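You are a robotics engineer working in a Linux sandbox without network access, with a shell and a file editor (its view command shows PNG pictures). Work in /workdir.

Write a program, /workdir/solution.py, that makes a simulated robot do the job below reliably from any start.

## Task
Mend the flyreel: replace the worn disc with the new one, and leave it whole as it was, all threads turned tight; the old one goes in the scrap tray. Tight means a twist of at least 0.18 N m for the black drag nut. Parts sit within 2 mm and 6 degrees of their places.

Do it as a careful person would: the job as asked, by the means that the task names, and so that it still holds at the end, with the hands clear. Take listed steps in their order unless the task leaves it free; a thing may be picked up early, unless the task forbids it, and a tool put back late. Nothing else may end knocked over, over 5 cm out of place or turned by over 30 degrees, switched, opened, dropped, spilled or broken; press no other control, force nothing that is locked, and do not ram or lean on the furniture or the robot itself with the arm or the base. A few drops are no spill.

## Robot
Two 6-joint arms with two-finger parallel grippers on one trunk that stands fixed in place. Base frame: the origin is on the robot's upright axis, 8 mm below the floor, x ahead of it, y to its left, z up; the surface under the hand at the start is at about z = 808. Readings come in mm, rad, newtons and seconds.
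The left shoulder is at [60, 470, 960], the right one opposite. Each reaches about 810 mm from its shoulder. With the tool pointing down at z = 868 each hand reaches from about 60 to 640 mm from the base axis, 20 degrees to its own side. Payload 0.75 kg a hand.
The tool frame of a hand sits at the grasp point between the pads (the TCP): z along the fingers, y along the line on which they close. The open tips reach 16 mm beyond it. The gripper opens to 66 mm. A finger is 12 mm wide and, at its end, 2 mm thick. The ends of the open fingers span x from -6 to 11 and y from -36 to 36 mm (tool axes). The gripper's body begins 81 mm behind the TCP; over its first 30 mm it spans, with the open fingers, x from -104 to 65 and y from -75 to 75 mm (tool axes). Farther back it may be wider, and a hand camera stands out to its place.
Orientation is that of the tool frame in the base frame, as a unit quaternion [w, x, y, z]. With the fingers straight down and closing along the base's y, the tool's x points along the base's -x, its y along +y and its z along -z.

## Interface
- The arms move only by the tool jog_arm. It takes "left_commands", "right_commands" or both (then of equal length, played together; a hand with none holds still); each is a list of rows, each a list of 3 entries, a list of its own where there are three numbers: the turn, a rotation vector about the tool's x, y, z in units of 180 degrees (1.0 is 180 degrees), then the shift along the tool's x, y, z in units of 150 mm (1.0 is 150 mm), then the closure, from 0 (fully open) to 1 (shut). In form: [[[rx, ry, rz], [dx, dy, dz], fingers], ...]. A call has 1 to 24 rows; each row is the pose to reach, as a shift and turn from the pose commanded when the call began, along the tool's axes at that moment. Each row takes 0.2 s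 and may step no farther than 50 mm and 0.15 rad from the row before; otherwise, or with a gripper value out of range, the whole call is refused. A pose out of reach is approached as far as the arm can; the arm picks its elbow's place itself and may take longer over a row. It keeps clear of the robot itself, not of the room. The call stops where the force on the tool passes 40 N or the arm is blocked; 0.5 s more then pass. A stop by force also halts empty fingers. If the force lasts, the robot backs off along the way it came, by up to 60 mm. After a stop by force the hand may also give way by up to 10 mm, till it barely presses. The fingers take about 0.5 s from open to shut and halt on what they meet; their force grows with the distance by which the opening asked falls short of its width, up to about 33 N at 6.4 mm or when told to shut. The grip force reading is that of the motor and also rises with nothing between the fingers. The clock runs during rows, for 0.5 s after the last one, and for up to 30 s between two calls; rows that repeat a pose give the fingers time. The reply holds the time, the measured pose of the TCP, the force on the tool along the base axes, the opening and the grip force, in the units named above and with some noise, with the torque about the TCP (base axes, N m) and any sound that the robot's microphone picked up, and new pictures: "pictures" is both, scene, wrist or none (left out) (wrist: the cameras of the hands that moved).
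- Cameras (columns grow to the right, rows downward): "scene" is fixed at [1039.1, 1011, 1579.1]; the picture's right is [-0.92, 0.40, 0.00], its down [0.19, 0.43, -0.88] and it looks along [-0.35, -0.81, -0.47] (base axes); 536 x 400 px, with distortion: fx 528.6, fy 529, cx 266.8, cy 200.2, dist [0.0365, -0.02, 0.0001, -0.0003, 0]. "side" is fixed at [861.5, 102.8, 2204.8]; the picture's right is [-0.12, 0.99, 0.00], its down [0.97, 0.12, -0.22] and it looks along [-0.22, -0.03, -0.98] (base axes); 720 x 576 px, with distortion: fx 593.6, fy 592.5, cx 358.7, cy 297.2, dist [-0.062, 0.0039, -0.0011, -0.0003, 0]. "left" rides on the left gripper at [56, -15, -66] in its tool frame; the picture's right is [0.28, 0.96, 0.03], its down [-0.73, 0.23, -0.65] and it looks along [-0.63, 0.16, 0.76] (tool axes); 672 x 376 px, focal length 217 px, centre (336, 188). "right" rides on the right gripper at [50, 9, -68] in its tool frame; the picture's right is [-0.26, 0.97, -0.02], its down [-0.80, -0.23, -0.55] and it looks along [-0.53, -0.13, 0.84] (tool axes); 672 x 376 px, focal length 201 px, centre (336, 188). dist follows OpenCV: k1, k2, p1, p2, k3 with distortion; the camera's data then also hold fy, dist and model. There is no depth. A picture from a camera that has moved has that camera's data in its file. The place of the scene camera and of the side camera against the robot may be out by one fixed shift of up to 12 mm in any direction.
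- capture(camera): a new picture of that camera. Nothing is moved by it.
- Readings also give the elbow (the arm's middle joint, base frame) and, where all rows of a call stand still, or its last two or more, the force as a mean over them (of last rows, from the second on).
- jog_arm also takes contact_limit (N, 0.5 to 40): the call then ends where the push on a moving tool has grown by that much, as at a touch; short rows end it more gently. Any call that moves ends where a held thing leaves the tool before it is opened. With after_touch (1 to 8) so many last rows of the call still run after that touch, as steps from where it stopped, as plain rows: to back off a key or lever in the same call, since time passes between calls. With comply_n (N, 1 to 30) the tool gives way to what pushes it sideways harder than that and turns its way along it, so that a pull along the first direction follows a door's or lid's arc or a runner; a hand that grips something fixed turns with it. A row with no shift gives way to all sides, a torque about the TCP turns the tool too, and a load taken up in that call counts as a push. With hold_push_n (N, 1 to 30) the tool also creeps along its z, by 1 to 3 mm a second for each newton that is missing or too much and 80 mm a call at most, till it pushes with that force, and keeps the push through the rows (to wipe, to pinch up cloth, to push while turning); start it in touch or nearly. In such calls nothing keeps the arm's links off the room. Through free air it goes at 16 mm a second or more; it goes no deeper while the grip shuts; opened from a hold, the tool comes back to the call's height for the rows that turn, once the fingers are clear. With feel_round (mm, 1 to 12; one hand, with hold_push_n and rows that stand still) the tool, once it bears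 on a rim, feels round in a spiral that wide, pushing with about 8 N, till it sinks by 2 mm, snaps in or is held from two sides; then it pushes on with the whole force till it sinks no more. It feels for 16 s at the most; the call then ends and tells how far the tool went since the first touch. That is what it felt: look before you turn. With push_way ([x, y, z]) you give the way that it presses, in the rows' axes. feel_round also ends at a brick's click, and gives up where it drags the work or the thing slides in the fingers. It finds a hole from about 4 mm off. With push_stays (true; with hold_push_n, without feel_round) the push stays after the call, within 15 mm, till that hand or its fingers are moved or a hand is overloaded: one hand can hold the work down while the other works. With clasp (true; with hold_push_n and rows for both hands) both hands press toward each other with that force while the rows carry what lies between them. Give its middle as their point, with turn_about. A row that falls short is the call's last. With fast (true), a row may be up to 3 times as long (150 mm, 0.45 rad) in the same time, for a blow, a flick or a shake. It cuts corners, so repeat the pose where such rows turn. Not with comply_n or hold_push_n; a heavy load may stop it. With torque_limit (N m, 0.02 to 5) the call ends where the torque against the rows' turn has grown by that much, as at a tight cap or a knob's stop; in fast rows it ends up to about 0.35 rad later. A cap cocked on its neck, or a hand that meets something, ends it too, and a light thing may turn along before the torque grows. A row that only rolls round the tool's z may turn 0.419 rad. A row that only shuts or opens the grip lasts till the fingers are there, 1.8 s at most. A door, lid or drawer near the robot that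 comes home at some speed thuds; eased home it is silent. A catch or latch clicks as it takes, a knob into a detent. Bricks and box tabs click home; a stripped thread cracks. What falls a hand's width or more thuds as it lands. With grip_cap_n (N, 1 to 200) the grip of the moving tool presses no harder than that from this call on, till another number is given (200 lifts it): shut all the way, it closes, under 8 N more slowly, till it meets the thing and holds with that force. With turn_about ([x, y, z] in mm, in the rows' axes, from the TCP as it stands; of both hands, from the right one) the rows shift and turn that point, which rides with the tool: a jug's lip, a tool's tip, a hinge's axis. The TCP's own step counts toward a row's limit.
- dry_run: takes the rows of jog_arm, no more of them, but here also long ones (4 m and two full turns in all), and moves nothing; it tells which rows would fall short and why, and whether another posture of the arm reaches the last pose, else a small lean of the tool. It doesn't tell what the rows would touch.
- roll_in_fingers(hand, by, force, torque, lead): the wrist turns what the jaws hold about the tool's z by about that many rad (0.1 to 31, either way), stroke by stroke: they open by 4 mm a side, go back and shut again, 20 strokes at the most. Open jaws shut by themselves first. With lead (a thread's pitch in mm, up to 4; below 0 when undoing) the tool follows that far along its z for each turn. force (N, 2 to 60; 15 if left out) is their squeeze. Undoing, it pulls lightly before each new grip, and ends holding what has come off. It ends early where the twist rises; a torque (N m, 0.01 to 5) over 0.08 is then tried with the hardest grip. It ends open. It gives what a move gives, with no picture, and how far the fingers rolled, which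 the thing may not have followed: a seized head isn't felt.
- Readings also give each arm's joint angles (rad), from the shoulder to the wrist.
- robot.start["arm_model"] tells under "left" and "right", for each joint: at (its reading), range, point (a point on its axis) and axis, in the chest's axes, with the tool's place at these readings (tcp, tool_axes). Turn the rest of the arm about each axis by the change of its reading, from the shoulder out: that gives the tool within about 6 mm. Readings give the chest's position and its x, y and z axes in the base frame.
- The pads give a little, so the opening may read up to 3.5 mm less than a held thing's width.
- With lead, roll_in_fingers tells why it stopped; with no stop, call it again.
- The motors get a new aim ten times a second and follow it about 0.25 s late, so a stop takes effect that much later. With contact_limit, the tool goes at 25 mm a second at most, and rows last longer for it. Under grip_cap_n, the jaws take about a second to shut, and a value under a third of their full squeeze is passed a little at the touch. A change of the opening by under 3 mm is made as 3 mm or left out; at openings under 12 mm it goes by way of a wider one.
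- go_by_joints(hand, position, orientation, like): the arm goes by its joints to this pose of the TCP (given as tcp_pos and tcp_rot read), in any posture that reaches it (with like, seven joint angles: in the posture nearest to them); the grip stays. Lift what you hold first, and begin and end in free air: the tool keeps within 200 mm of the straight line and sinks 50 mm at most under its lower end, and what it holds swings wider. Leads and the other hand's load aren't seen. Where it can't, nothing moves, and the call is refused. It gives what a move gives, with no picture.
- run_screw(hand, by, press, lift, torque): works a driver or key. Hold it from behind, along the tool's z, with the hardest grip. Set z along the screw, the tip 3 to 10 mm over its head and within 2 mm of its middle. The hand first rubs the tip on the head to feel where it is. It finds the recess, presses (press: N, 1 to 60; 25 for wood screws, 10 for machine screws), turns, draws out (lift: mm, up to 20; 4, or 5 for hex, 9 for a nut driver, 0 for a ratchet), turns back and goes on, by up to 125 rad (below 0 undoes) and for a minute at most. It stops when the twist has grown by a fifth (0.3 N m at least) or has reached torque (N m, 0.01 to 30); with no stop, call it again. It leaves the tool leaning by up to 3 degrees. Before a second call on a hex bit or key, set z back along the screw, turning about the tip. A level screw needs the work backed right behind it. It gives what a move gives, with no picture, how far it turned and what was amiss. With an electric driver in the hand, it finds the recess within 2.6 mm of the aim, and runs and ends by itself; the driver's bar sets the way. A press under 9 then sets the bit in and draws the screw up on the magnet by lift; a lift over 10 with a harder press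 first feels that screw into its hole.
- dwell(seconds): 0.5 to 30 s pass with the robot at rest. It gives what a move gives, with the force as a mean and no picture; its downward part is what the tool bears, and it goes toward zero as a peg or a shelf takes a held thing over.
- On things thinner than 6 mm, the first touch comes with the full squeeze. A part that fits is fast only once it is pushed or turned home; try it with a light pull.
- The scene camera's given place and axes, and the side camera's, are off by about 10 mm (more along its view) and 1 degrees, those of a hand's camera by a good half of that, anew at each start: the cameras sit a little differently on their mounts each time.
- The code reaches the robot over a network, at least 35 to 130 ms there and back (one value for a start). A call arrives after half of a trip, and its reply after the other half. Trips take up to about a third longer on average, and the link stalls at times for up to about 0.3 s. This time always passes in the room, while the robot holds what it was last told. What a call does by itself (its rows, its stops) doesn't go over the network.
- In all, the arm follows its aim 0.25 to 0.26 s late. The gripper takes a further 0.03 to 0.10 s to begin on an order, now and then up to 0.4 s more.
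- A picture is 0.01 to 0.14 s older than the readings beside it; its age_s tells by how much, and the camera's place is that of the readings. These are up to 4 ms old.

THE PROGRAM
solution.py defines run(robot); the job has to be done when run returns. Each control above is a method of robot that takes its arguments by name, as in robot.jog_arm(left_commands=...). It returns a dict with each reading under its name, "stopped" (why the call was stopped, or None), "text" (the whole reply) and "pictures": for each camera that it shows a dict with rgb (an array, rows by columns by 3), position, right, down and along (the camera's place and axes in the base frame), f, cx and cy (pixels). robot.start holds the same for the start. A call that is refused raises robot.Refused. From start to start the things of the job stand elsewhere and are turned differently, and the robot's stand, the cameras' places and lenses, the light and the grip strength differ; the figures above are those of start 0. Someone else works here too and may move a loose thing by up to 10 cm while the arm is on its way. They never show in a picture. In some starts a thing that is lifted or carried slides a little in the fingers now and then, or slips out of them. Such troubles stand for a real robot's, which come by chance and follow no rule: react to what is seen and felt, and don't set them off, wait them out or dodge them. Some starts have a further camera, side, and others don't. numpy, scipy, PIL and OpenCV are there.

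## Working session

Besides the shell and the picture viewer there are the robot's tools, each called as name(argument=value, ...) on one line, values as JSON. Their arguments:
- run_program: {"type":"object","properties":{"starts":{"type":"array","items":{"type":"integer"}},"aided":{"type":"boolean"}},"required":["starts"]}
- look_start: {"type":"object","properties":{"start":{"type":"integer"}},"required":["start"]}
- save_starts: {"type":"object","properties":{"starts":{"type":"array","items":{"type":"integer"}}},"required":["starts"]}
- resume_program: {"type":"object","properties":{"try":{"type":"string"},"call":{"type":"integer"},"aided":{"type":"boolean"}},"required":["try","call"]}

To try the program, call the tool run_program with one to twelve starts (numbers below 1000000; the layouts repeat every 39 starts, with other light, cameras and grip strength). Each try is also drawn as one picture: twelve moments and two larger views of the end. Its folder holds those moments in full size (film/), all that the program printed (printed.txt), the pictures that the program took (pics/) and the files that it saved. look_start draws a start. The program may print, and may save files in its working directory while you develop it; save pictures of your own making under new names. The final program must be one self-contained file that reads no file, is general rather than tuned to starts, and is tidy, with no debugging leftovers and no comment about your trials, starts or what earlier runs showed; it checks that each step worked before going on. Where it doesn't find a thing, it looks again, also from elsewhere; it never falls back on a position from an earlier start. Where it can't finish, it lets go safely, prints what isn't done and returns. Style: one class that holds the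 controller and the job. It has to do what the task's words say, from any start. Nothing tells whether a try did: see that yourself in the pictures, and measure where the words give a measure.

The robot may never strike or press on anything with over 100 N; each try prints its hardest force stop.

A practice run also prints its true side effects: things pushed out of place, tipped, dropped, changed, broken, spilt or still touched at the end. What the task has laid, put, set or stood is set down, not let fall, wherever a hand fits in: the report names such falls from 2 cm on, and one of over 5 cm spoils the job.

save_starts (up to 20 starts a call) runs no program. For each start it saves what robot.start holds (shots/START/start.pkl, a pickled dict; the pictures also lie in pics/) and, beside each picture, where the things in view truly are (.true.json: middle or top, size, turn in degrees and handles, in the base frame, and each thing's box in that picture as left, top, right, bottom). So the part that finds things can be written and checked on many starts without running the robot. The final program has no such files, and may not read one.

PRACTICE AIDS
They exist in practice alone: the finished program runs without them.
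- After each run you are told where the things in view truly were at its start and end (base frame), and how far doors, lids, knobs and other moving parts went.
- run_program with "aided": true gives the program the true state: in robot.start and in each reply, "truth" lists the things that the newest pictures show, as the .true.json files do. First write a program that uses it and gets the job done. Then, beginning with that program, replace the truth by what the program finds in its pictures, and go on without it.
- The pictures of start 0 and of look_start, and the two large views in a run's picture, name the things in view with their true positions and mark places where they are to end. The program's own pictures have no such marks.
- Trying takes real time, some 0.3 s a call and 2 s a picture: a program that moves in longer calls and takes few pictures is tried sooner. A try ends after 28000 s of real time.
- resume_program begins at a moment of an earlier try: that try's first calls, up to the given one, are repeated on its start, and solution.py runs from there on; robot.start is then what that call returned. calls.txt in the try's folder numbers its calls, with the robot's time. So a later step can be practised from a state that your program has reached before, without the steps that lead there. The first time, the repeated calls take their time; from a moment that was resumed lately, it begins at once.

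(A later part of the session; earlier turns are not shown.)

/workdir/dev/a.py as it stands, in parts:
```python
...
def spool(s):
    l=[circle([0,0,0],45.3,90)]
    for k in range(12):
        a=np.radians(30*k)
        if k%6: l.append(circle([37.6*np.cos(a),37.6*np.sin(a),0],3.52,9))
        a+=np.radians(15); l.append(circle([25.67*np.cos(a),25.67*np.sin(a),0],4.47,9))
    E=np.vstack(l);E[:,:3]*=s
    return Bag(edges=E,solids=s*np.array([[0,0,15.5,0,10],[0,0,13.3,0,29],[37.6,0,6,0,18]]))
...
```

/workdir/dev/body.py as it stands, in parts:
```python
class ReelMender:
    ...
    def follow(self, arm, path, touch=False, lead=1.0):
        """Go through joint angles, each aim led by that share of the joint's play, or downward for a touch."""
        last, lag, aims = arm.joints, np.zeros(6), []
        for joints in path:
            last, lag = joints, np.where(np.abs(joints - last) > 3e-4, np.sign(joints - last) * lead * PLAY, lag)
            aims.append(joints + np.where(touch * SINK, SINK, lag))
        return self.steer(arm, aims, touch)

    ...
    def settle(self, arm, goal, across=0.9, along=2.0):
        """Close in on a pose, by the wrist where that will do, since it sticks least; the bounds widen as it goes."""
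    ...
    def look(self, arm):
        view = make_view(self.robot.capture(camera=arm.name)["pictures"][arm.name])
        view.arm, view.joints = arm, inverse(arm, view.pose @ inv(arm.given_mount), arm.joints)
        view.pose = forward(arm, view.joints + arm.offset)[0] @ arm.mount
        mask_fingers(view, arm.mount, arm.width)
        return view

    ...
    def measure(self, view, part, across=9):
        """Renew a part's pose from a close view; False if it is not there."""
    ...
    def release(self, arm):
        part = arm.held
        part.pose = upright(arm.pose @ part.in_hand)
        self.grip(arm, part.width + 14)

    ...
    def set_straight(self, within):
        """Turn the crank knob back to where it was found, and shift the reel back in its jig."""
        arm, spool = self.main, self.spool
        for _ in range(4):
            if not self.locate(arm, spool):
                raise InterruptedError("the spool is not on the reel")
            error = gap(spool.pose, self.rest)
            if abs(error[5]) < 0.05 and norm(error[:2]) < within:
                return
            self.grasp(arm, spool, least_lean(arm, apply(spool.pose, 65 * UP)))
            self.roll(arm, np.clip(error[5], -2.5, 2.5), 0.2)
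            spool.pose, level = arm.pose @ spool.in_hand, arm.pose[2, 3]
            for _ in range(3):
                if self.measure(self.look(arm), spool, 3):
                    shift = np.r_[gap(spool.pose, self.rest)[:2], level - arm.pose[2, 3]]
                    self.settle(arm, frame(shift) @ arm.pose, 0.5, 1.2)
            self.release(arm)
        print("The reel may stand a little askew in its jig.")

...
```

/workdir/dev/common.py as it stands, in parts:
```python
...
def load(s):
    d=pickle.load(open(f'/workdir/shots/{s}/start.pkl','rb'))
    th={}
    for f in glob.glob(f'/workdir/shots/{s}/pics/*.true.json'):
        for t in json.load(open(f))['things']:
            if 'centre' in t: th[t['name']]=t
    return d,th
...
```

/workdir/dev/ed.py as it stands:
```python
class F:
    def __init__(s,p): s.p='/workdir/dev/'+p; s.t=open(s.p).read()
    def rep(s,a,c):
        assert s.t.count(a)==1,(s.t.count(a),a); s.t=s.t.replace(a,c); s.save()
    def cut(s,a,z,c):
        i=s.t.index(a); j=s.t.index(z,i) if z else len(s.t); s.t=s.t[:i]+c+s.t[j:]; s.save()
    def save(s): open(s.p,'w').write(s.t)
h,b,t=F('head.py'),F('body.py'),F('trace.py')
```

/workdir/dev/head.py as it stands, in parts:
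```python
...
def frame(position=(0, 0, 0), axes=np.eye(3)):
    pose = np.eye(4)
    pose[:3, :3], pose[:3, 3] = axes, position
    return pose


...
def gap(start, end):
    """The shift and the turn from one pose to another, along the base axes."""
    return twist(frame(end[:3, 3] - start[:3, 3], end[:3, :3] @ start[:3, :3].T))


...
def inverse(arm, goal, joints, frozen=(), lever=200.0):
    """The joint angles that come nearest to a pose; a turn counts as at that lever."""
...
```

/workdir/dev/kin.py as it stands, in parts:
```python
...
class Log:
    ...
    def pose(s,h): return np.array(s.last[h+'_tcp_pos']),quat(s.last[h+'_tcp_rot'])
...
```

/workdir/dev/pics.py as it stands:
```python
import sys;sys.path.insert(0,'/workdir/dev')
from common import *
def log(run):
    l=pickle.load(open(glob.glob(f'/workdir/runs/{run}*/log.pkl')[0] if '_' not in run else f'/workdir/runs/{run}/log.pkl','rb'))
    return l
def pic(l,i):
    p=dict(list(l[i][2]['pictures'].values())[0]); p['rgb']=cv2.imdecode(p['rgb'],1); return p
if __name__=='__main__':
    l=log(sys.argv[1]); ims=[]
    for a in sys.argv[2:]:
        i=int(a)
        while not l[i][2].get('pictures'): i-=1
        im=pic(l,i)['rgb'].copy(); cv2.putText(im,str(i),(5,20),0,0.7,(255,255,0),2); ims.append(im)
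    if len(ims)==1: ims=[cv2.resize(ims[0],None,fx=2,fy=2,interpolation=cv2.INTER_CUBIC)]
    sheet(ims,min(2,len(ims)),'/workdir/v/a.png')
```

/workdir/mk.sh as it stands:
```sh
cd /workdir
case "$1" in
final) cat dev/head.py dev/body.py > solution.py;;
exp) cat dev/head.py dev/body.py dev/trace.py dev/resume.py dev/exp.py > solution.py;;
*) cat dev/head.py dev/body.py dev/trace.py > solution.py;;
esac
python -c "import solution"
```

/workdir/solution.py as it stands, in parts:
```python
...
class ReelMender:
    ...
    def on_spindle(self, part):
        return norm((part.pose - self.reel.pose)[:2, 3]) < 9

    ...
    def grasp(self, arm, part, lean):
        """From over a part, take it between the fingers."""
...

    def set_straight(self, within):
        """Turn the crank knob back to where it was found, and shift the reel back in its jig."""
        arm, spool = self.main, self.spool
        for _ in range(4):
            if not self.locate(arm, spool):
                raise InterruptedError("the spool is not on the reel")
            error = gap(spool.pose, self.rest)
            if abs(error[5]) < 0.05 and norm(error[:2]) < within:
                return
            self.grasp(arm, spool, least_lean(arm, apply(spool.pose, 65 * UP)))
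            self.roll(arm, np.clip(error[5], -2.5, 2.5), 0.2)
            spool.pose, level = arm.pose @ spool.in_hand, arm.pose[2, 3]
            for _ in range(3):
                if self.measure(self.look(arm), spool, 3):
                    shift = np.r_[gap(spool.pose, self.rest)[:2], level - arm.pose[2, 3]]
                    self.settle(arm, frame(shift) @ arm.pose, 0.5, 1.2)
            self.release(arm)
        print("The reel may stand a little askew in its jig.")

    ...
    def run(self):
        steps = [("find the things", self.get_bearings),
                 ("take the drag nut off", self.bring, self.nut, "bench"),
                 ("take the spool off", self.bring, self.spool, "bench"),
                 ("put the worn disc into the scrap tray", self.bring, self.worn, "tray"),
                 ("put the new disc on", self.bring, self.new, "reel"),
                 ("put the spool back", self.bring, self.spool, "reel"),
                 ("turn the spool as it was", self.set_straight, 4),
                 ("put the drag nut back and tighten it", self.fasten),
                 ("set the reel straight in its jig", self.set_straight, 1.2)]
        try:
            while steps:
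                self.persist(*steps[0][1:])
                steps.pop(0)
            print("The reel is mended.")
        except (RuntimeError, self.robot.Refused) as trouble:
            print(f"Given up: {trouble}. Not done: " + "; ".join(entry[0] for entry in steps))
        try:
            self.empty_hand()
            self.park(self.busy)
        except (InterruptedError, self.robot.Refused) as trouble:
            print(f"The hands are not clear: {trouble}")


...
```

run_program(starts=[3031,3037,3016,3018,3023,3017], aided=true)

```text
start 3031: the program ran to its end; ended at 587 s after 494 calls; force stops 0; side effects: none; picture: runs/038_start3031/film.png
truly, at the start (base frame, mm): new disc middle [338.0, -314.0, 807.0], turned 131.0 degrees; gold fly spool middle [429.0, -138.0, 836.0], turned -4.0 degrees; black drag nut middle [429.0, -138.0, 861.0], turned 176.0 degrees; scrap tray top [365.0, -9.0, 803.0], turned -79.0 degrees; scrap tray middle [365.0, -9.0, 810.0], turned -79.0 degrees; fly reel frame middle [437.0, -138.0, 833.0], turned 176.0 degrees; pliers middle [594.0, -64.0, 806.0], turned -85.0 degrees; reel clicker button middle [694.0, -205.0, 1018.0], slid to -0.0 (shut 0.0, open 12.0); sponge middle [598.0, -227.0, 815.0]; marker pen middle [495.0, -528.0, 808.0], turned -135.0 degrees
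truly, at the end (base frame, mm): new disc middle [430.0, -138.0, 817.0], turned 142.0 degrees; gold fly spool middle [430.0, -138.0, 836.0], turned -6.0 degrees; black drag nut middle [430.0, -138.0, 861.0], turned 127.0 degrees; worn disc middle [366.0, -8.0, 811.0], turned -169.0 degrees; scrap tray top [365.0, -9.0, 803.0], turned -79.0 degrees; marker pen middle [495.0, -528.0, 808.0], turned -135.0 degrees; fly reel frame middle [437.0, -139.0, 833.0], turned 175.0 degrees
truly, parts that move: reel clicker button slides from 0 (shut) to 12 (open) mm: -0 at the start, -0 to -0 on the way, -0 at the end; reel spool turns from 0 (shut) to 360 (open) degrees: 0 at the start, 0 to 0 on the way, 0 at the end; star reel clamp turns from 0 (shut) to 90 (open) degrees: 0 at the start, 0 to 0 on the way, 0 at the end; wing reel clamp turns from 0 (shut) to 90 (open) degrees: 0 at the start, 0 to 0 on the way, 0 at the end; drive motor slides from 0 (shut) to 30 (open) mm: 0 at the start, 0 to 0 on the way, 0 at the end; power switch turns from 0 (shut) to 48 (open) degrees: -0 at the start, -0 to -0 on the way, -0 at the end

start 3037: the program ran to its end; ended at 589 s after 547 calls; force stops 0; side effects: none; picture: runs/038_start3037/film.png
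truly, at the start (base frame, mm): new disc middle [460.0, -195.0, 815.0], turned -48.0 degrees; gold fly spool middle [424.0, -26.0, 844.0], turned 6.0 degrees; black drag nut middle [424.0, -26.0, 870.0], turned 177.0 degrees; scrap tray top [427.0, 127.0, 810.0], turned -76.0 degrees; scrap tray middle [427.0, 127.0, 818.0], turned -76.0 degrees; fly reel frame middle [431.0, -25.0, 841.0], turned -174.0 degrees; pliers middle [556.0, 117.0, 815.0], turned -94.0 degrees; sponge middle [589.0, -72.0, 823.0]; reel clicker button middle [696.0, -43.0, 1026.0], slid to -0.0 (shut 0.0, open 12.0)
truly, at the end (base frame, mm): gold fly spool middle [424.0, -26.0, 844.0], turned 4.0 degrees; black drag nut middle [424.0, -26.0, 869.0], turned 12.0 degrees; worn disc middle [427.0, 128.0, 819.0], turned -164.0 degrees; scrap tray top [427.0, 127.0, 810.0], turned -76.0 degrees; scrap tray middle [427.0, 127.0, 818.0], turned -76.0 degrees
truly, parts that move: reel clicker button slides from 0 (shut) to 12 (open) mm: -0 at the start, -0 to -0 on the way, -0 at the end; star reel clamp turns from 0 (shut) to 90 (open) degrees: 0 at the start, 0 to 0 on the way, 0 at the end; reel spool turns from 0 (shut) to 360 (open) degrees: 0 at the start, 0 to 0 on the way, 0 at the end; wing reel clamp turns from 0 (shut) to 90 (open) degrees: 0 at the start, 0 to 0 on the way, 0 at the end; drive motor slides from 0 (shut) to 30 (open) mm: 0 at the start, 0 to 0 on the way, 0 at the end; driver trigger slides from 0 (shut) to 7 (open) mm: -0 at the start, -0 to -0 on the way, -0 at the end

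start 3016: the program ran to its end; ended at 610 s after 520 calls; force stops 0; side effects: none; picture: runs/038_start3016/film.png
truly, at the start (base frame, mm): new disc middle [511.0, -207.0, 808.0], turned -14.0 degrees; gold fly spool middle [466.0, -89.0, 838.0], turned -6.0 degrees; black drag nut middle [466.0, -89.0, 864.0], turned 37.0 degrees; scrap tray top [507.0, 70.0, 803.0], turned -99.0 degrees; scrap tray middle [507.0, 70.0, 811.0], turned -99.0 degrees; fly reel frame middle [473.0, -90.0, 835.0], turned 174.0 degrees; pliers middle [656.0, 29.0, 807.0], turned -79.0 degrees; reel clicker button middle [728.0, -166.0, 1019.0], slid to -0.0 (shut 0.0, open 12.0)
truly, at the end (base frame, mm): new disc middle [466.0, -89.0, 818.0], turned 0.0 degrees; gold fly spool middle [466.0, -89.0, 838.0], turned -7.0 degrees; black drag nut middle [466.0, -90.0, 863.0], turned 9.0 degrees; worn disc middle [511.0, 71.0, 812.0], turned -155.0 degrees; scrap tray top [507.0, 70.0, 803.0], turned -99.0 degrees; marker pen middle [556.0, -452.0, 809.0], turned -116.0 degrees
truly, parts that move: reel clicker button slides from 0 (shut) to 12 (open) mm: -0 at the start, -0 to -0 on the way, -0 at the end; reel spool turns from 0 (shut) to 360 (open) degrees: 0 at the start, 0 to 0 on the way, 0 at the end; star reel clamp turns from 0 (shut) to 90 (open) degrees: 0 at the start, 0 to 0 on the way, 0 at the end; wing reel clamp turns from 0 (shut) to 90 (open) degrees: 0 at the start, 0 to 0 on the way, 0 at the end

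start 3018: the program ran to its end; ended at 499 s after 444 calls; force stops 0; side effects: none; picture: runs/038_start3018/film.png
truly, at the start (base frame, mm): new disc middle [411.0, -184.0, 811.0], turned -1.0 degrees; gold fly spool middle [394.0, -39.0, 841.0], turned 0.0 degrees; black drag nut middle [394.0, -39.0, 867.0], turned -3.0 degrees; scrap tray top [387.0, 87.0, 807.0], turned -93.0 degrees; scrap tray middle [387.0, 87.0, 815.0], turned -93.0 degrees; fly reel frame middle [401.0, -39.0, 838.0], turned 180.0 degrees; pliers middle [540.0, 84.0, 811.0], turned -109.0 degrees; sponge middle [598.0, -164.0, 819.0]; reel clicker button middle [663.0, -86.0, 1023.0], slid to -0.0 (shut 0.0, open 12.0); marker pen middle [498.0, -467.0, 812.0], turned -111.0 degrees; star reel clamp middle [752.0, 4.0, 911.0], turned to 0.0 degrees (shut 0.0, open 90.0); reel spool middle [760.0, -86.0, 980.0], turned to 0.0 degrees (shut 0.0, open 360.0); big game fishing reel middle [777.0, -86.0, 979.0], turned -90.0 degrees; wing reel clamp middle [752.0, -171.0, 903.0], turned to 0.0 degrees (shut 0.0, open 90.0)
truly, at the end (base frame, mm): new disc middle [395.0, -39.0, 821.0], turned 13.0 degrees; gold fly spool middle [394.0, -39.0, 841.0], turned -1.0 degrees; black drag nut middle [394.0, -39.0, 866.0], turned -38.0 degrees; worn disc middle [386.0, 89.0, 815.0], turned -173.0 degrees; scrap tray top [387.0, 87.0, 807.0], turned -93.0 degrees; marker pen middle [498.0, -467.0, 812.0], turned -111.0 degrees; power switch middle [577.0, -579.0, 894.0], turned to -0.0 degrees (shut 0.0, open 48.0); scrap tray middle [387.0, 87.0, 815.0], turned -93.0 degrees
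truly, parts that move: reel clicker button slides from 0 (shut) to 12 (open) mm: -0 at the start, -0 to -0 on the way, -0 at the end; star reel clamp turns from 0 (shut) to 90 (open) degrees: 0 at the start, 0 to 0 on the way, 0 at the end; reel spool turns from 0 (shut) to 360 (open) degrees: 0 at the start, 0 to 0 on the way, 0 at the end; wing reel clamp turns from 0 (shut) to 90 (open) degrees: 0 at the start, 0 to 0 on the way, 0 at the end; power switch turns from 0 (shut) to 48 (open) degrees: -0 at the start, -0 to -0 on the way, -0 at the end; drive motor slides from 0 (shut) to 30 (open) mm: 0 at the start, 0 to 0 on the way, 0 at the end

start 3023: the program ran to its end; ended at 570 s after 476 calls; force stops 0; side effects: none; picture: runs/038_start3023/film.png
truly, at the start (base frame, mm): new disc middle [335.0, -260.0, 814.0], turned -79.0 degrees; gold fly spool middle [405.0, -105.0, 844.0], turned -3.0 degrees; black drag nut middle [405.0, -105.0, 869.0], turned 177.0 degrees; scrap tray top [455.0, 59.0, 809.0], turned -96.0 degrees; scrap tray middle [455.0, 59.0, 817.0], turned -96.0 degrees; fly reel frame middle [412.0, -105.0, 841.0], turned 177.0 degrees; pliers middle [586.0, 5.0, 813.0], turned -72.0 degrees; reel clicker button middle [672.0, -165.0, 1025.0], slid to -0.0 (shut 0.0, open 12.0); sponge middle [598.0, -217.0, 822.0]; star reel clamp middle [765.0, -78.0, 913.0], turned to 0.0 degrees (shut 0.0, open 90.0)
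truly, at the end (base frame, mm): gold fly spool middle [405.0, -105.0, 844.0], turned -5.0 degrees; black drag nut middle [405.0, -104.0, 869.0], turned 41.0 degrees; worn disc middle [455.0, 59.0, 818.0], turned -149.0 degrees; scrap tray top [455.0, 59.0, 809.0], turned -96.0 degrees; marker pen middle [478.0, -508.0, 815.0], turned -60.0 degrees; fly reel frame middle [412.0, -105.0, 841.0], turned 177.0 degrees
truly, parts that move: reel clicker button slides from 0 (shut) to 12 (open) mm: -0 at the start, -0 to -0 on the way, -0 at the end; star reel clamp turns from 0 (shut) to 90 (open) degrees: 0 at the start, 0 to 0 on the way, 0 at the end; reel spool turns from 0 (shut) to 360 (open) degrees: 0 at the start, 0 to 0 on the way, 0 at the end; wing reel clamp turns from 0 (shut) to 90 (open) degrees: 0 at the start, 0 to 0 on the way, 0 at the end; drive motor slides from 0 (shut) to 30 (open) mm: 0 at the start, 0 to 0 on the way, 0 at the end

start 3017: the program ran to its end; ended at 701 s after 624 calls; force stops 0; side effects: none; picture: runs/038_start3017/film.png
truly, at the start (base frame, mm): new disc middle [379.0, -188.0, 817.0], turned 168.0 degrees; gold fly spool middle [427.0, -11.0, 847.0], turned 10.0 degrees; black drag nut middle [427.0, -11.0, 871.0], turned -11.0 degrees; scrap tray top [396.0, 120.0, 813.0], turned -73.0 degrees; scrap tray middle [396.0, 120.0, 821.0], turned -73.0 degrees; fly reel frame middle [434.0, -10.0, 843.0], turned -170.0 degrees; pliers middle [562.0, 134.0, 817.0], turned -96.0 degrees; reel clicker button middle [704.0, -28.0, 1029.0], slid to -0.0 (shut 0.0, open 12.0); sponge middle [636.0, -103.0, 826.0]
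truly, at the end (base frame, mm): new disc middle [427.0, -10.0, 827.0], turned 179.0 degrees; gold fly spool middle [427.0, -10.0, 846.0], turned 9.0 degrees; black drag nut middle [427.0, -11.0, 871.0], turned -53.0 degrees; worn disc middle [397.0, 125.0, 821.0], turned -161.0 degrees; scrap tray top [396.0, 120.0, 813.0], turned -73.0 degrees; scrap tray middle [396.0, 120.0, 821.0], turned -73.0 degrees; marker pen middle [556.0, -362.0, 819.0], turned -126.0 degrees
truly, parts that move: reel clicker button slides from 0 (shut) to 12 (open) mm: -0 at the start, -0 to -0 on the way, -0 at the end; star reel clamp turns from 0 (shut) to 90 (open) degrees: 0 at the start, 0 to 0 on the way, 0 at the end; reel spool turns from 0 (shut) to 360 (open) degrees: 0 at the start, 0 to 0 on the way, 0 at the end; wing reel clamp turns from 0 (shut) to 90 (open) degrees: 0 at the start, 0 to 0 on the way, 0 at the end; drive motor slides from 0 (shut) to 30 (open) mm: 0 at the start, 0 to 0 on the way, 0 at the end; power switch turns from 0 (shut) to 48 (open) degrees: -0 at the start, -0 to -0 on the way, -0 at the end
```

```bash
cd /workdir; for d in runs/038*; do echo "== $d"; grep -m1 TRUE $d/out.txt | grep -o "spool [^;]*;\|frame [^;]*;" | tr '\n' ' '; echo; awk '/set_straight\(1.20\)$/{print p; f=1} f; {p=$0}' $d/out.txt | grep -v locate | sed -e 's/TRUE.*spool/spool/' -e 's/; worn[^;]*//' -e 's/; tray[^;]*//' -e 's/; black.*//' -e 's/fit() -> share//' | cut -c1-110; grep Trouble $d/out.txt; done
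```

```text
== runs/038_start3016
spool 466,-88,838 y-7 t0; frame 473,-89,835 y173 t0; 
[489] tighten() -> None 
[490 586s] set_straight(1.20)
[492]    0.93 seen 0.99 [464.8 -87.3 817.6] tilt 0.1 
[492 587s]  grasp(right, spool, 0.00)
[496]    0.90 seen 0.76 [464.8 -87.  817.3] tilt 0.3 
[502]    0.93 seen 0.52 [464.6 -87.2 817.7] tilt 0.3 
[502]  grasp(right, spool, 0.00) -> None w 30.0 in hand [-0.8  0.2 46.1]
[504]   0.93 seen 0.52 [464.4 -87.8 817.7] tilt 0.2 
[506]   0.85 seen 0.52 [463.7 -88.9 817.5] tilt 0.3 
[508]   0.90 seen 0.51 [464.5 -88.5 818. ] tilt 0.3 
[517]    0.94 seen 0.99 [463.8 -89.1 817.6] tilt 0.1 
      spool 466,-89,838 y-7 t0; nut 466,-90,863 y9 t0; frame 473,-90,835 y174 t0
[517] set_straight(1.20) -> None 
The reel is mended.
[518 606s] empty_hand()
      spool 466,-89,838 y-7 t0; nut 466,-90,863 y9 t0; frame 473,-90,835 y174 t0
[518] empty_hand() -> None 
real 733.9130885601044 cpu 18.029422894
== runs/038_start3017
spool 427,-11,847 y14 t0; frame 434,-10,843 y-166 t0; 
[591] tighten() -> None 
[592 674s] set_straight(1.20)
[594]    0.94 seen 1.00 [427.4  -6.6 829.2] tilt 0.1 
[594 675s]  grasp(right, spool, 0.08)
[598]    0.93 seen 0.84 [426.8  -8.2 827.5] tilt 0.3 
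[602]    0.83 seen 0.52 [426.5  -8.3 827.9] tilt 0.5 
[602]  grasp(right, spool, 0.08) -> None w 28.8 in hand [ 2.7  0.1 42.7]
[604]   0.79 seen 0.52 [426.8  -8.2 827.9] tilt 0.6 
[609]   0.82 seen 0.52 [426.6  -9.4 827.8] tilt 0.4 
[612]   0.83 seen 0.52 [426.6  -9.4 827.8] tilt 0.4 
[621]    0.92 seen 1.00 [426.1  -8.9 827.6] tilt 0.1 
      spool 427,-10,846 y9 t0; nut 427,-11,871 y-53 t0; frame 434,-9,843 y-167 t0
[621] set_straight(1.20) -> None 
The reel is mended.
[622 696s] empty_hand()
      spool 427,-10,846 y9 t0; nut 427,-11,871 y-53 t0; frame 434,-9,843 y-167 t0
[622] empty_hand() -> None 
real 791.750679731369 cpu 18.430292933
Trouble: the new disc is no longer under the hand
== runs/038_start3018
spool 394,-38,841 y0 t0; frame 401,-38,838 y179 t0; 
[416] tighten() -> None 
[417 478s] set_straight(1.20)
[419]    0.89 seen 1.00 [395.9 -38.6 819.4] tilt 0.4 
[419 479s]  grasp(right, spool, 0.00)
[422]    0.93 seen 0.76 [396.1 -39.3 819.3] tilt 0.1 
[426]    0.94 seen 0.50 [396.2 -38.8 820. ] tilt 0.3 
[426]  grasp(right, spool, 0.00) -> None w 29.2 in hand [-0.8  0.  44.2]
[428]   0.93 seen 0.50 [397.1 -39.8 820.1] tilt 0.3 
[434]   0.94 seen 0.50 [396.5 -40.9 820.2] tilt 0.3 
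[435]   0.93 seen 0.50 [396.5 -40.8 820.2] tilt 0.2 
[441]    0.90 seen 0.99 [396.1 -41.2 820.4] tilt 0.2 
      spool 394,-39,841 y-1 t0; nut 394,-39,866 y-38 t0; frame 401,-39,838 y180 t0
[441] set_straight(1.20) -> None 
The reel is mended.
[442 495s] empty_hand()
      spool 394,-39,841 y-1 t0; nut 394,-39,866 y-38 t0; frame 401,-39,838 y180 t0
[442] empty_hand() -> None 
real 595.510466337204 cpu 16.346186838
== runs/038_start3023
spool 405,-104,844 y-3 t0; frame 412,-105,841 y177 t0; 
[443] tighten() -> None 
[444 544s] set_straight(1.20)
[446]    0.94 seen 1.00 [ 405.7 -100.3  821.8] tilt 0.2 
[446 545s]  grasp(right, spool, 0.00)
[449]    0.93 seen 0.76 [ 405.8 -100.2  822.1] tilt 0.0 
[453]    0.95 seen 0.51 [ 405.5 -100.2  821.9] tilt 0.4 
[453]  grasp(right, spool, 0.00) -> None w 30.0 in hand [-0.9 -0.1 45.7]
[455]   0.97 seen 0.51 [ 405.9 -101.   821.8] tilt 0.3 
[462]   0.94 seen 0.52 [ 404.  -101.7  822.3] tilt 0.6 
[467]   0.95 seen 0.51 [ 404.1 -100.9  822.4] tilt 0.7 
[473]    0.95 seen 1.00 [ 404.4 -100.9  821.6] tilt 0.2 
      spool 405,-105,844 y-5 t0; nut 405,-104,869 y41 t0; frame 412,-105,841 y177 t0
[473] set_straight(1.20) -> None 
The reel is mended.
[474 566s] empty_hand()
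      spool 405,-105,844 y-5 t0; nut 405,-104,869 y41 t0; frame 412,-105,841 y177 t0
[474] empty_hand() -> None 
real 706.8772730827332 cpu 17.189214599
== runs/038_start3031
spool 429,-137,836 y-5 t0; frame 437,-138,833 y174 t0; 
[456] tighten() -> None 
[457 557s] set_straight(1.20)
[459]    0.91 seen 0.99 [ 430.5 -134.2  813.9] tilt 0.2 
[459 558s]  grasp(right, spool, 0.00)
[463]    0.92 seen 0.74 [ 430.3 -134.7  813.9] tilt 0.3 
[467]    0.92 seen 0.52 [ 430.3 -134.   813.5] tilt 0.2 
[467]  grasp(right, spool, 0.00) -> None w 29.3 in hand [-0.9  0.1 45.9]
[469]   0.92 seen 0.52 [ 431.5 -136.   813.9] tilt 0.3 
[476]   0.90 seen 0.53 [ 428.5 -137.1  813.9] tilt 0.3 
[481]   0.90 seen 0.53 [ 428.1 -135.8  814.1] tilt 0.3 
[491]    0.92 seen 0.99 [ 428.7 -136.6  813.8] tilt 0.3 
      spool 430,-138,836 y-6 t0; nut 430,-138,861 y127 t0; frame 437,-139,833 y175 t0
[491] set_straight(1.20) -> None 
The reel is mended.
[492 583s] empty_hand()
      spool 430,-138,836 y-6 t0; nut 430,-138,861 y127 t0; frame 437,-139,833 y175 t0
[492] empty_hand() -> None 
real 713.6011817455292 cpu 16.792106919
== runs/038_start3037
spool 424,-25,844 y6 t0; frame 432,-25,841 y-175 t0; 
[449] tighten() -> None 
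[450 514s] set_straight(1.20)
[452]    0.94 seen 1.00 [422.1 -23.8 822.3] tilt 0.4 
[452 515s]  grasp(right, spool, 0.00)
[455]    0.94 seen 0.73 [422.1 -23.9 822.1] tilt 0.4 
[460]    0.91 seen 0.52 [422.1 -23.9 822. ] tilt 0.3 
[460]  grasp(right, spool, 0.00) -> None w 29.6 in hand [ 0.1 -0.  44.4]
[462]   0.90 seen 0.52 [421.8 -25.8 822.4] tilt 0.2 
[469]   0.90 seen 0.52 [422.2 -25.3 822.9] tilt 0.2 
[470]   0.89 seen 0.52 [422.1 -25.2 822.7] tilt 0.3 
[476]    0.94 seen 0.99 [421.7 -26.4 822.1] tilt 0.4 
[476 534s]  grasp(right, spool, 0.00)
[480]    0.94 seen 0.75 [421.9 -26.4 821.9] tilt 0.4 
[484]    0.92 seen 0.51 [423.2 -26.6 823.2] tilt 0.3 
[484]  grasp(right, spool, 0.00) -> None w 29.6 in hand [-1.2 -0.  45.7]
[486]   0.90 seen 0.51 [422.5 -27.4 823. ] tilt 0.5 
[496]   0.91 seen 0.51 [422.7 -26.2 825.8] tilt 0.7 
[506]   0.88 seen 0.50 [423.  -25.1 822.8] tilt 0.3 
[516]    0.93 seen 1.00 [419.1 -23.1 822.3] tilt 0.3 
[516 563s]  grasp(right, spool, 0.00)
[521]    0.97 seen 0.77 [418.8 -22.7 822.4] tilt 0.3 
[525]    0.92 seen 0.52 [418.9 -23.  822.2] tilt 0.3 
[525]  grasp(right, spool, 0.00) -> None w 29.6 in hand [-0.4  0.2 44.5]
[527]   0.92 seen 0.53 [419.7 -24.  822.3] tilt 0.2 
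[534]   0.92 seen 0.52 [422.4 -25.7 822.3] tilt 0.3 
[538]   0.92 seen 0.52 [422.  -25.2 822.5] tilt 0.4 
[544]    0.94 seen 0.99 [421.8 -25.4 822.3] tilt 0.5 
      spool 424,-26,844 y4 t0; nut 424,-26,869 y12 t0; frame 431,-25,841 y-174 t0
[544] set_straight(1.20) -> None 
The reel is mended.
[545 584s] empty_hand()
      spool 424,-26,844 y4 t0; nut 424,-26,869 y12 t0; frame 431,-25,841 y-174 t0
[545] empty_hand() -> None 
real 744.3892333507538 cpu 17.747629576
```

```bash
cd /workdir/dev; python - <<'E'
from ed import *
b.rep("""            spool.pose, level = arm.pose @ spool.in_hand, arm.pose[2, 3]
            for _ in range(3):
                if self.measure(self.look(arm), spool, 3):
                    shift = np.r_[gap(spool.pose, self.rest)[:2], level - arm.pose[2, 3]]
                    self.settle(arm, frame(shift) @ arm.pose, 0.5, 1.2)
            self.release(arm)
""","""            spool.pose = arm.pose @ spool.in_hand
            for _ in range(4):
                if not self.measure(self.look(arm), spool, 3) or norm(gap(spool.pose, self.rest)[:2]) < within / 2:
                    break
                goal = frame([*gap(spool.pose, self.rest)[:2], 0]) @ arm.pose
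                self.follow(arm, [inverse(arm, goal, arm.joints + arm.offset, (0, 1, 2), 40) - arm.offset], lead=0.8)
            self.release(arm)
""")
E
cd ..; sh mk.sh; python - <<'E'
import json,glob
f=glob.glob('shots/0/pics/*.true.json')[0]
d=json.load(open(f))
for t in (d if isinstance(d,list) else d.get('things',[])):
    if 'nut' in t['name']: print(t)
import pickle
s=pickle.load(open('shots/0/start.pkl','rb'))
print(s['arm_model']['left']['range'], s['arm_model']['left']['point'])
E
python dev/pics.py 036_start1019 398 401 372 376 2>&1 | tail -3; cat dev/pics.py | tail -12
```

```text
{'name': 'black drag nut', 'centre': [427.0, 38.0, 872.0], 'size': [27.0, 27.0, 18.0], 'yaw': -47.0, 'tilt': 0, 'foot_top_z': [863.0, 881.0], 'box': [345, 241, 357, 253]}
[[-3.05433, 3.05433], [-1.81514, 1.22173], [0.0, 0.0], [0.03491, 3.10669], [-3.05433, 3.05433], [-1.8326, 2.19911], [-3.05433, 3.05433]] [[60.0, 470.0, -48.0], [60.0, 470.0, 0.0], [60.0, 470.0, 0.0], [143.1, 365.1, 275.0], [267.3, 208.4, 268.3], [329.4, 130.1, 264.9], [328.1, 131.6, 160.2]]
    l=pickle.load(open(glob.glob(f'/workdir/runs/{run}*/log.pkl')[0] if '_' not in run else f'/workdir/runs/{run}/log.pkl','rb'))
    return l
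def pic(l,i):
    p=dict(list(l[i][2]['pictures'].values())[0]); p['rgb']=cv2.imdecode(p['rgb'],1); return p
if __name__=='__main__':
    l=log(sys.argv[1]); ims=[]
    for a in sys.argv[2:]:
        i=int(a)
        while not l[i][2].get('pictures'): i-=1
        im=pic(l,i)['rgb'].copy(); cv2.putText(im,str(i),(5,20),0,0.7,(255,255,0),2); ims.append(im)
    if len(ims)==1: ims=[cv2.resize(ims[0],None,fx=2,fy=2,interpolation=cv2.INTER_CUBIC)]
    sheet(ims,min(2,len(ims)),'/workdir/v/a.png')
```

```bash
cd /workdir; for d in runs/038*; do grep -B1 "tighten() ->\|set_straight(1.20) ->" $d/out.txt | grep TRUE | grep -o "\(spool\|nut\|frame\) [^;]*" | awk '{printf "%s %s ", $1,$3}'; echo; done; cd dev; python - <<'E'
from ed import *
b.rep("""    def set_straight(self, within):
        \"\"\"Turn the crank knob back to where it was found, and shift the reel back in its jig.\"\"\"
        arm, spool = self.main, self.spool
""","""    def set_straight(self):
        \"\"\"Turn the crank knob back to where it was found; once the nut is on, shift the reel back in its jig too.\"\"\"
        arm, spool, whole = self.main, self.spool, self.on_spindle(self.nut)
        within = 1.2 if whole else 9
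""")
b.rep("""                return
            self.grasp(arm, spool,""","""                return
            if whole and abs(error[5]) > 0.17:  # farther than the jig lets the reel turn
                break
            self.grasp(arm, spool,""")
b.rep('"The reel may stand a little askew in its jig."','"Not done: the reel does not stand quite as it was found."')
b.rep("self.set_straight, 4)","self.set_straight)")
b.rep("self.set_straight, 1.2)","self.set_straight)")
b.rep("        except (RuntimeError, self.robot.Refused) as trouble:\n            print(f\"Given","        except (RuntimeError, ValueError, cv2.error, self.robot.Refused) as trouble:\n            print(f\"Given")
E
cd ..; sh mk.sh final; awk 'length>120{print FNR": "$0}' solution.py; python -c "
import numpy as np; print(np.linalg.LinAlgError.__mro__)"
```

```text
spool y-9 nut y7 frame y172 spool y-7 nut y9 frame y174 
spool y8 nut y-55 frame y-168 spool y9 nut y-53 frame y-167 
spool y-3 nut y-41 frame y177 spool y-1 nut y-38 frame y180 
spool y-7 nut y40 frame y176 spool y-5 nut y41 frame y177 
spool y-9 nut y125 frame y173 spool y-6 nut y127 frame y175 
spool y2 nut y11 frame y-176 spool y4 nut y12 frame y-174 
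(<class 'numpy.linalg.LinAlgError'>, <class 'ValueError'>, <class 'Exception'>, <class 'BaseException'>, <class 'object'>)
```

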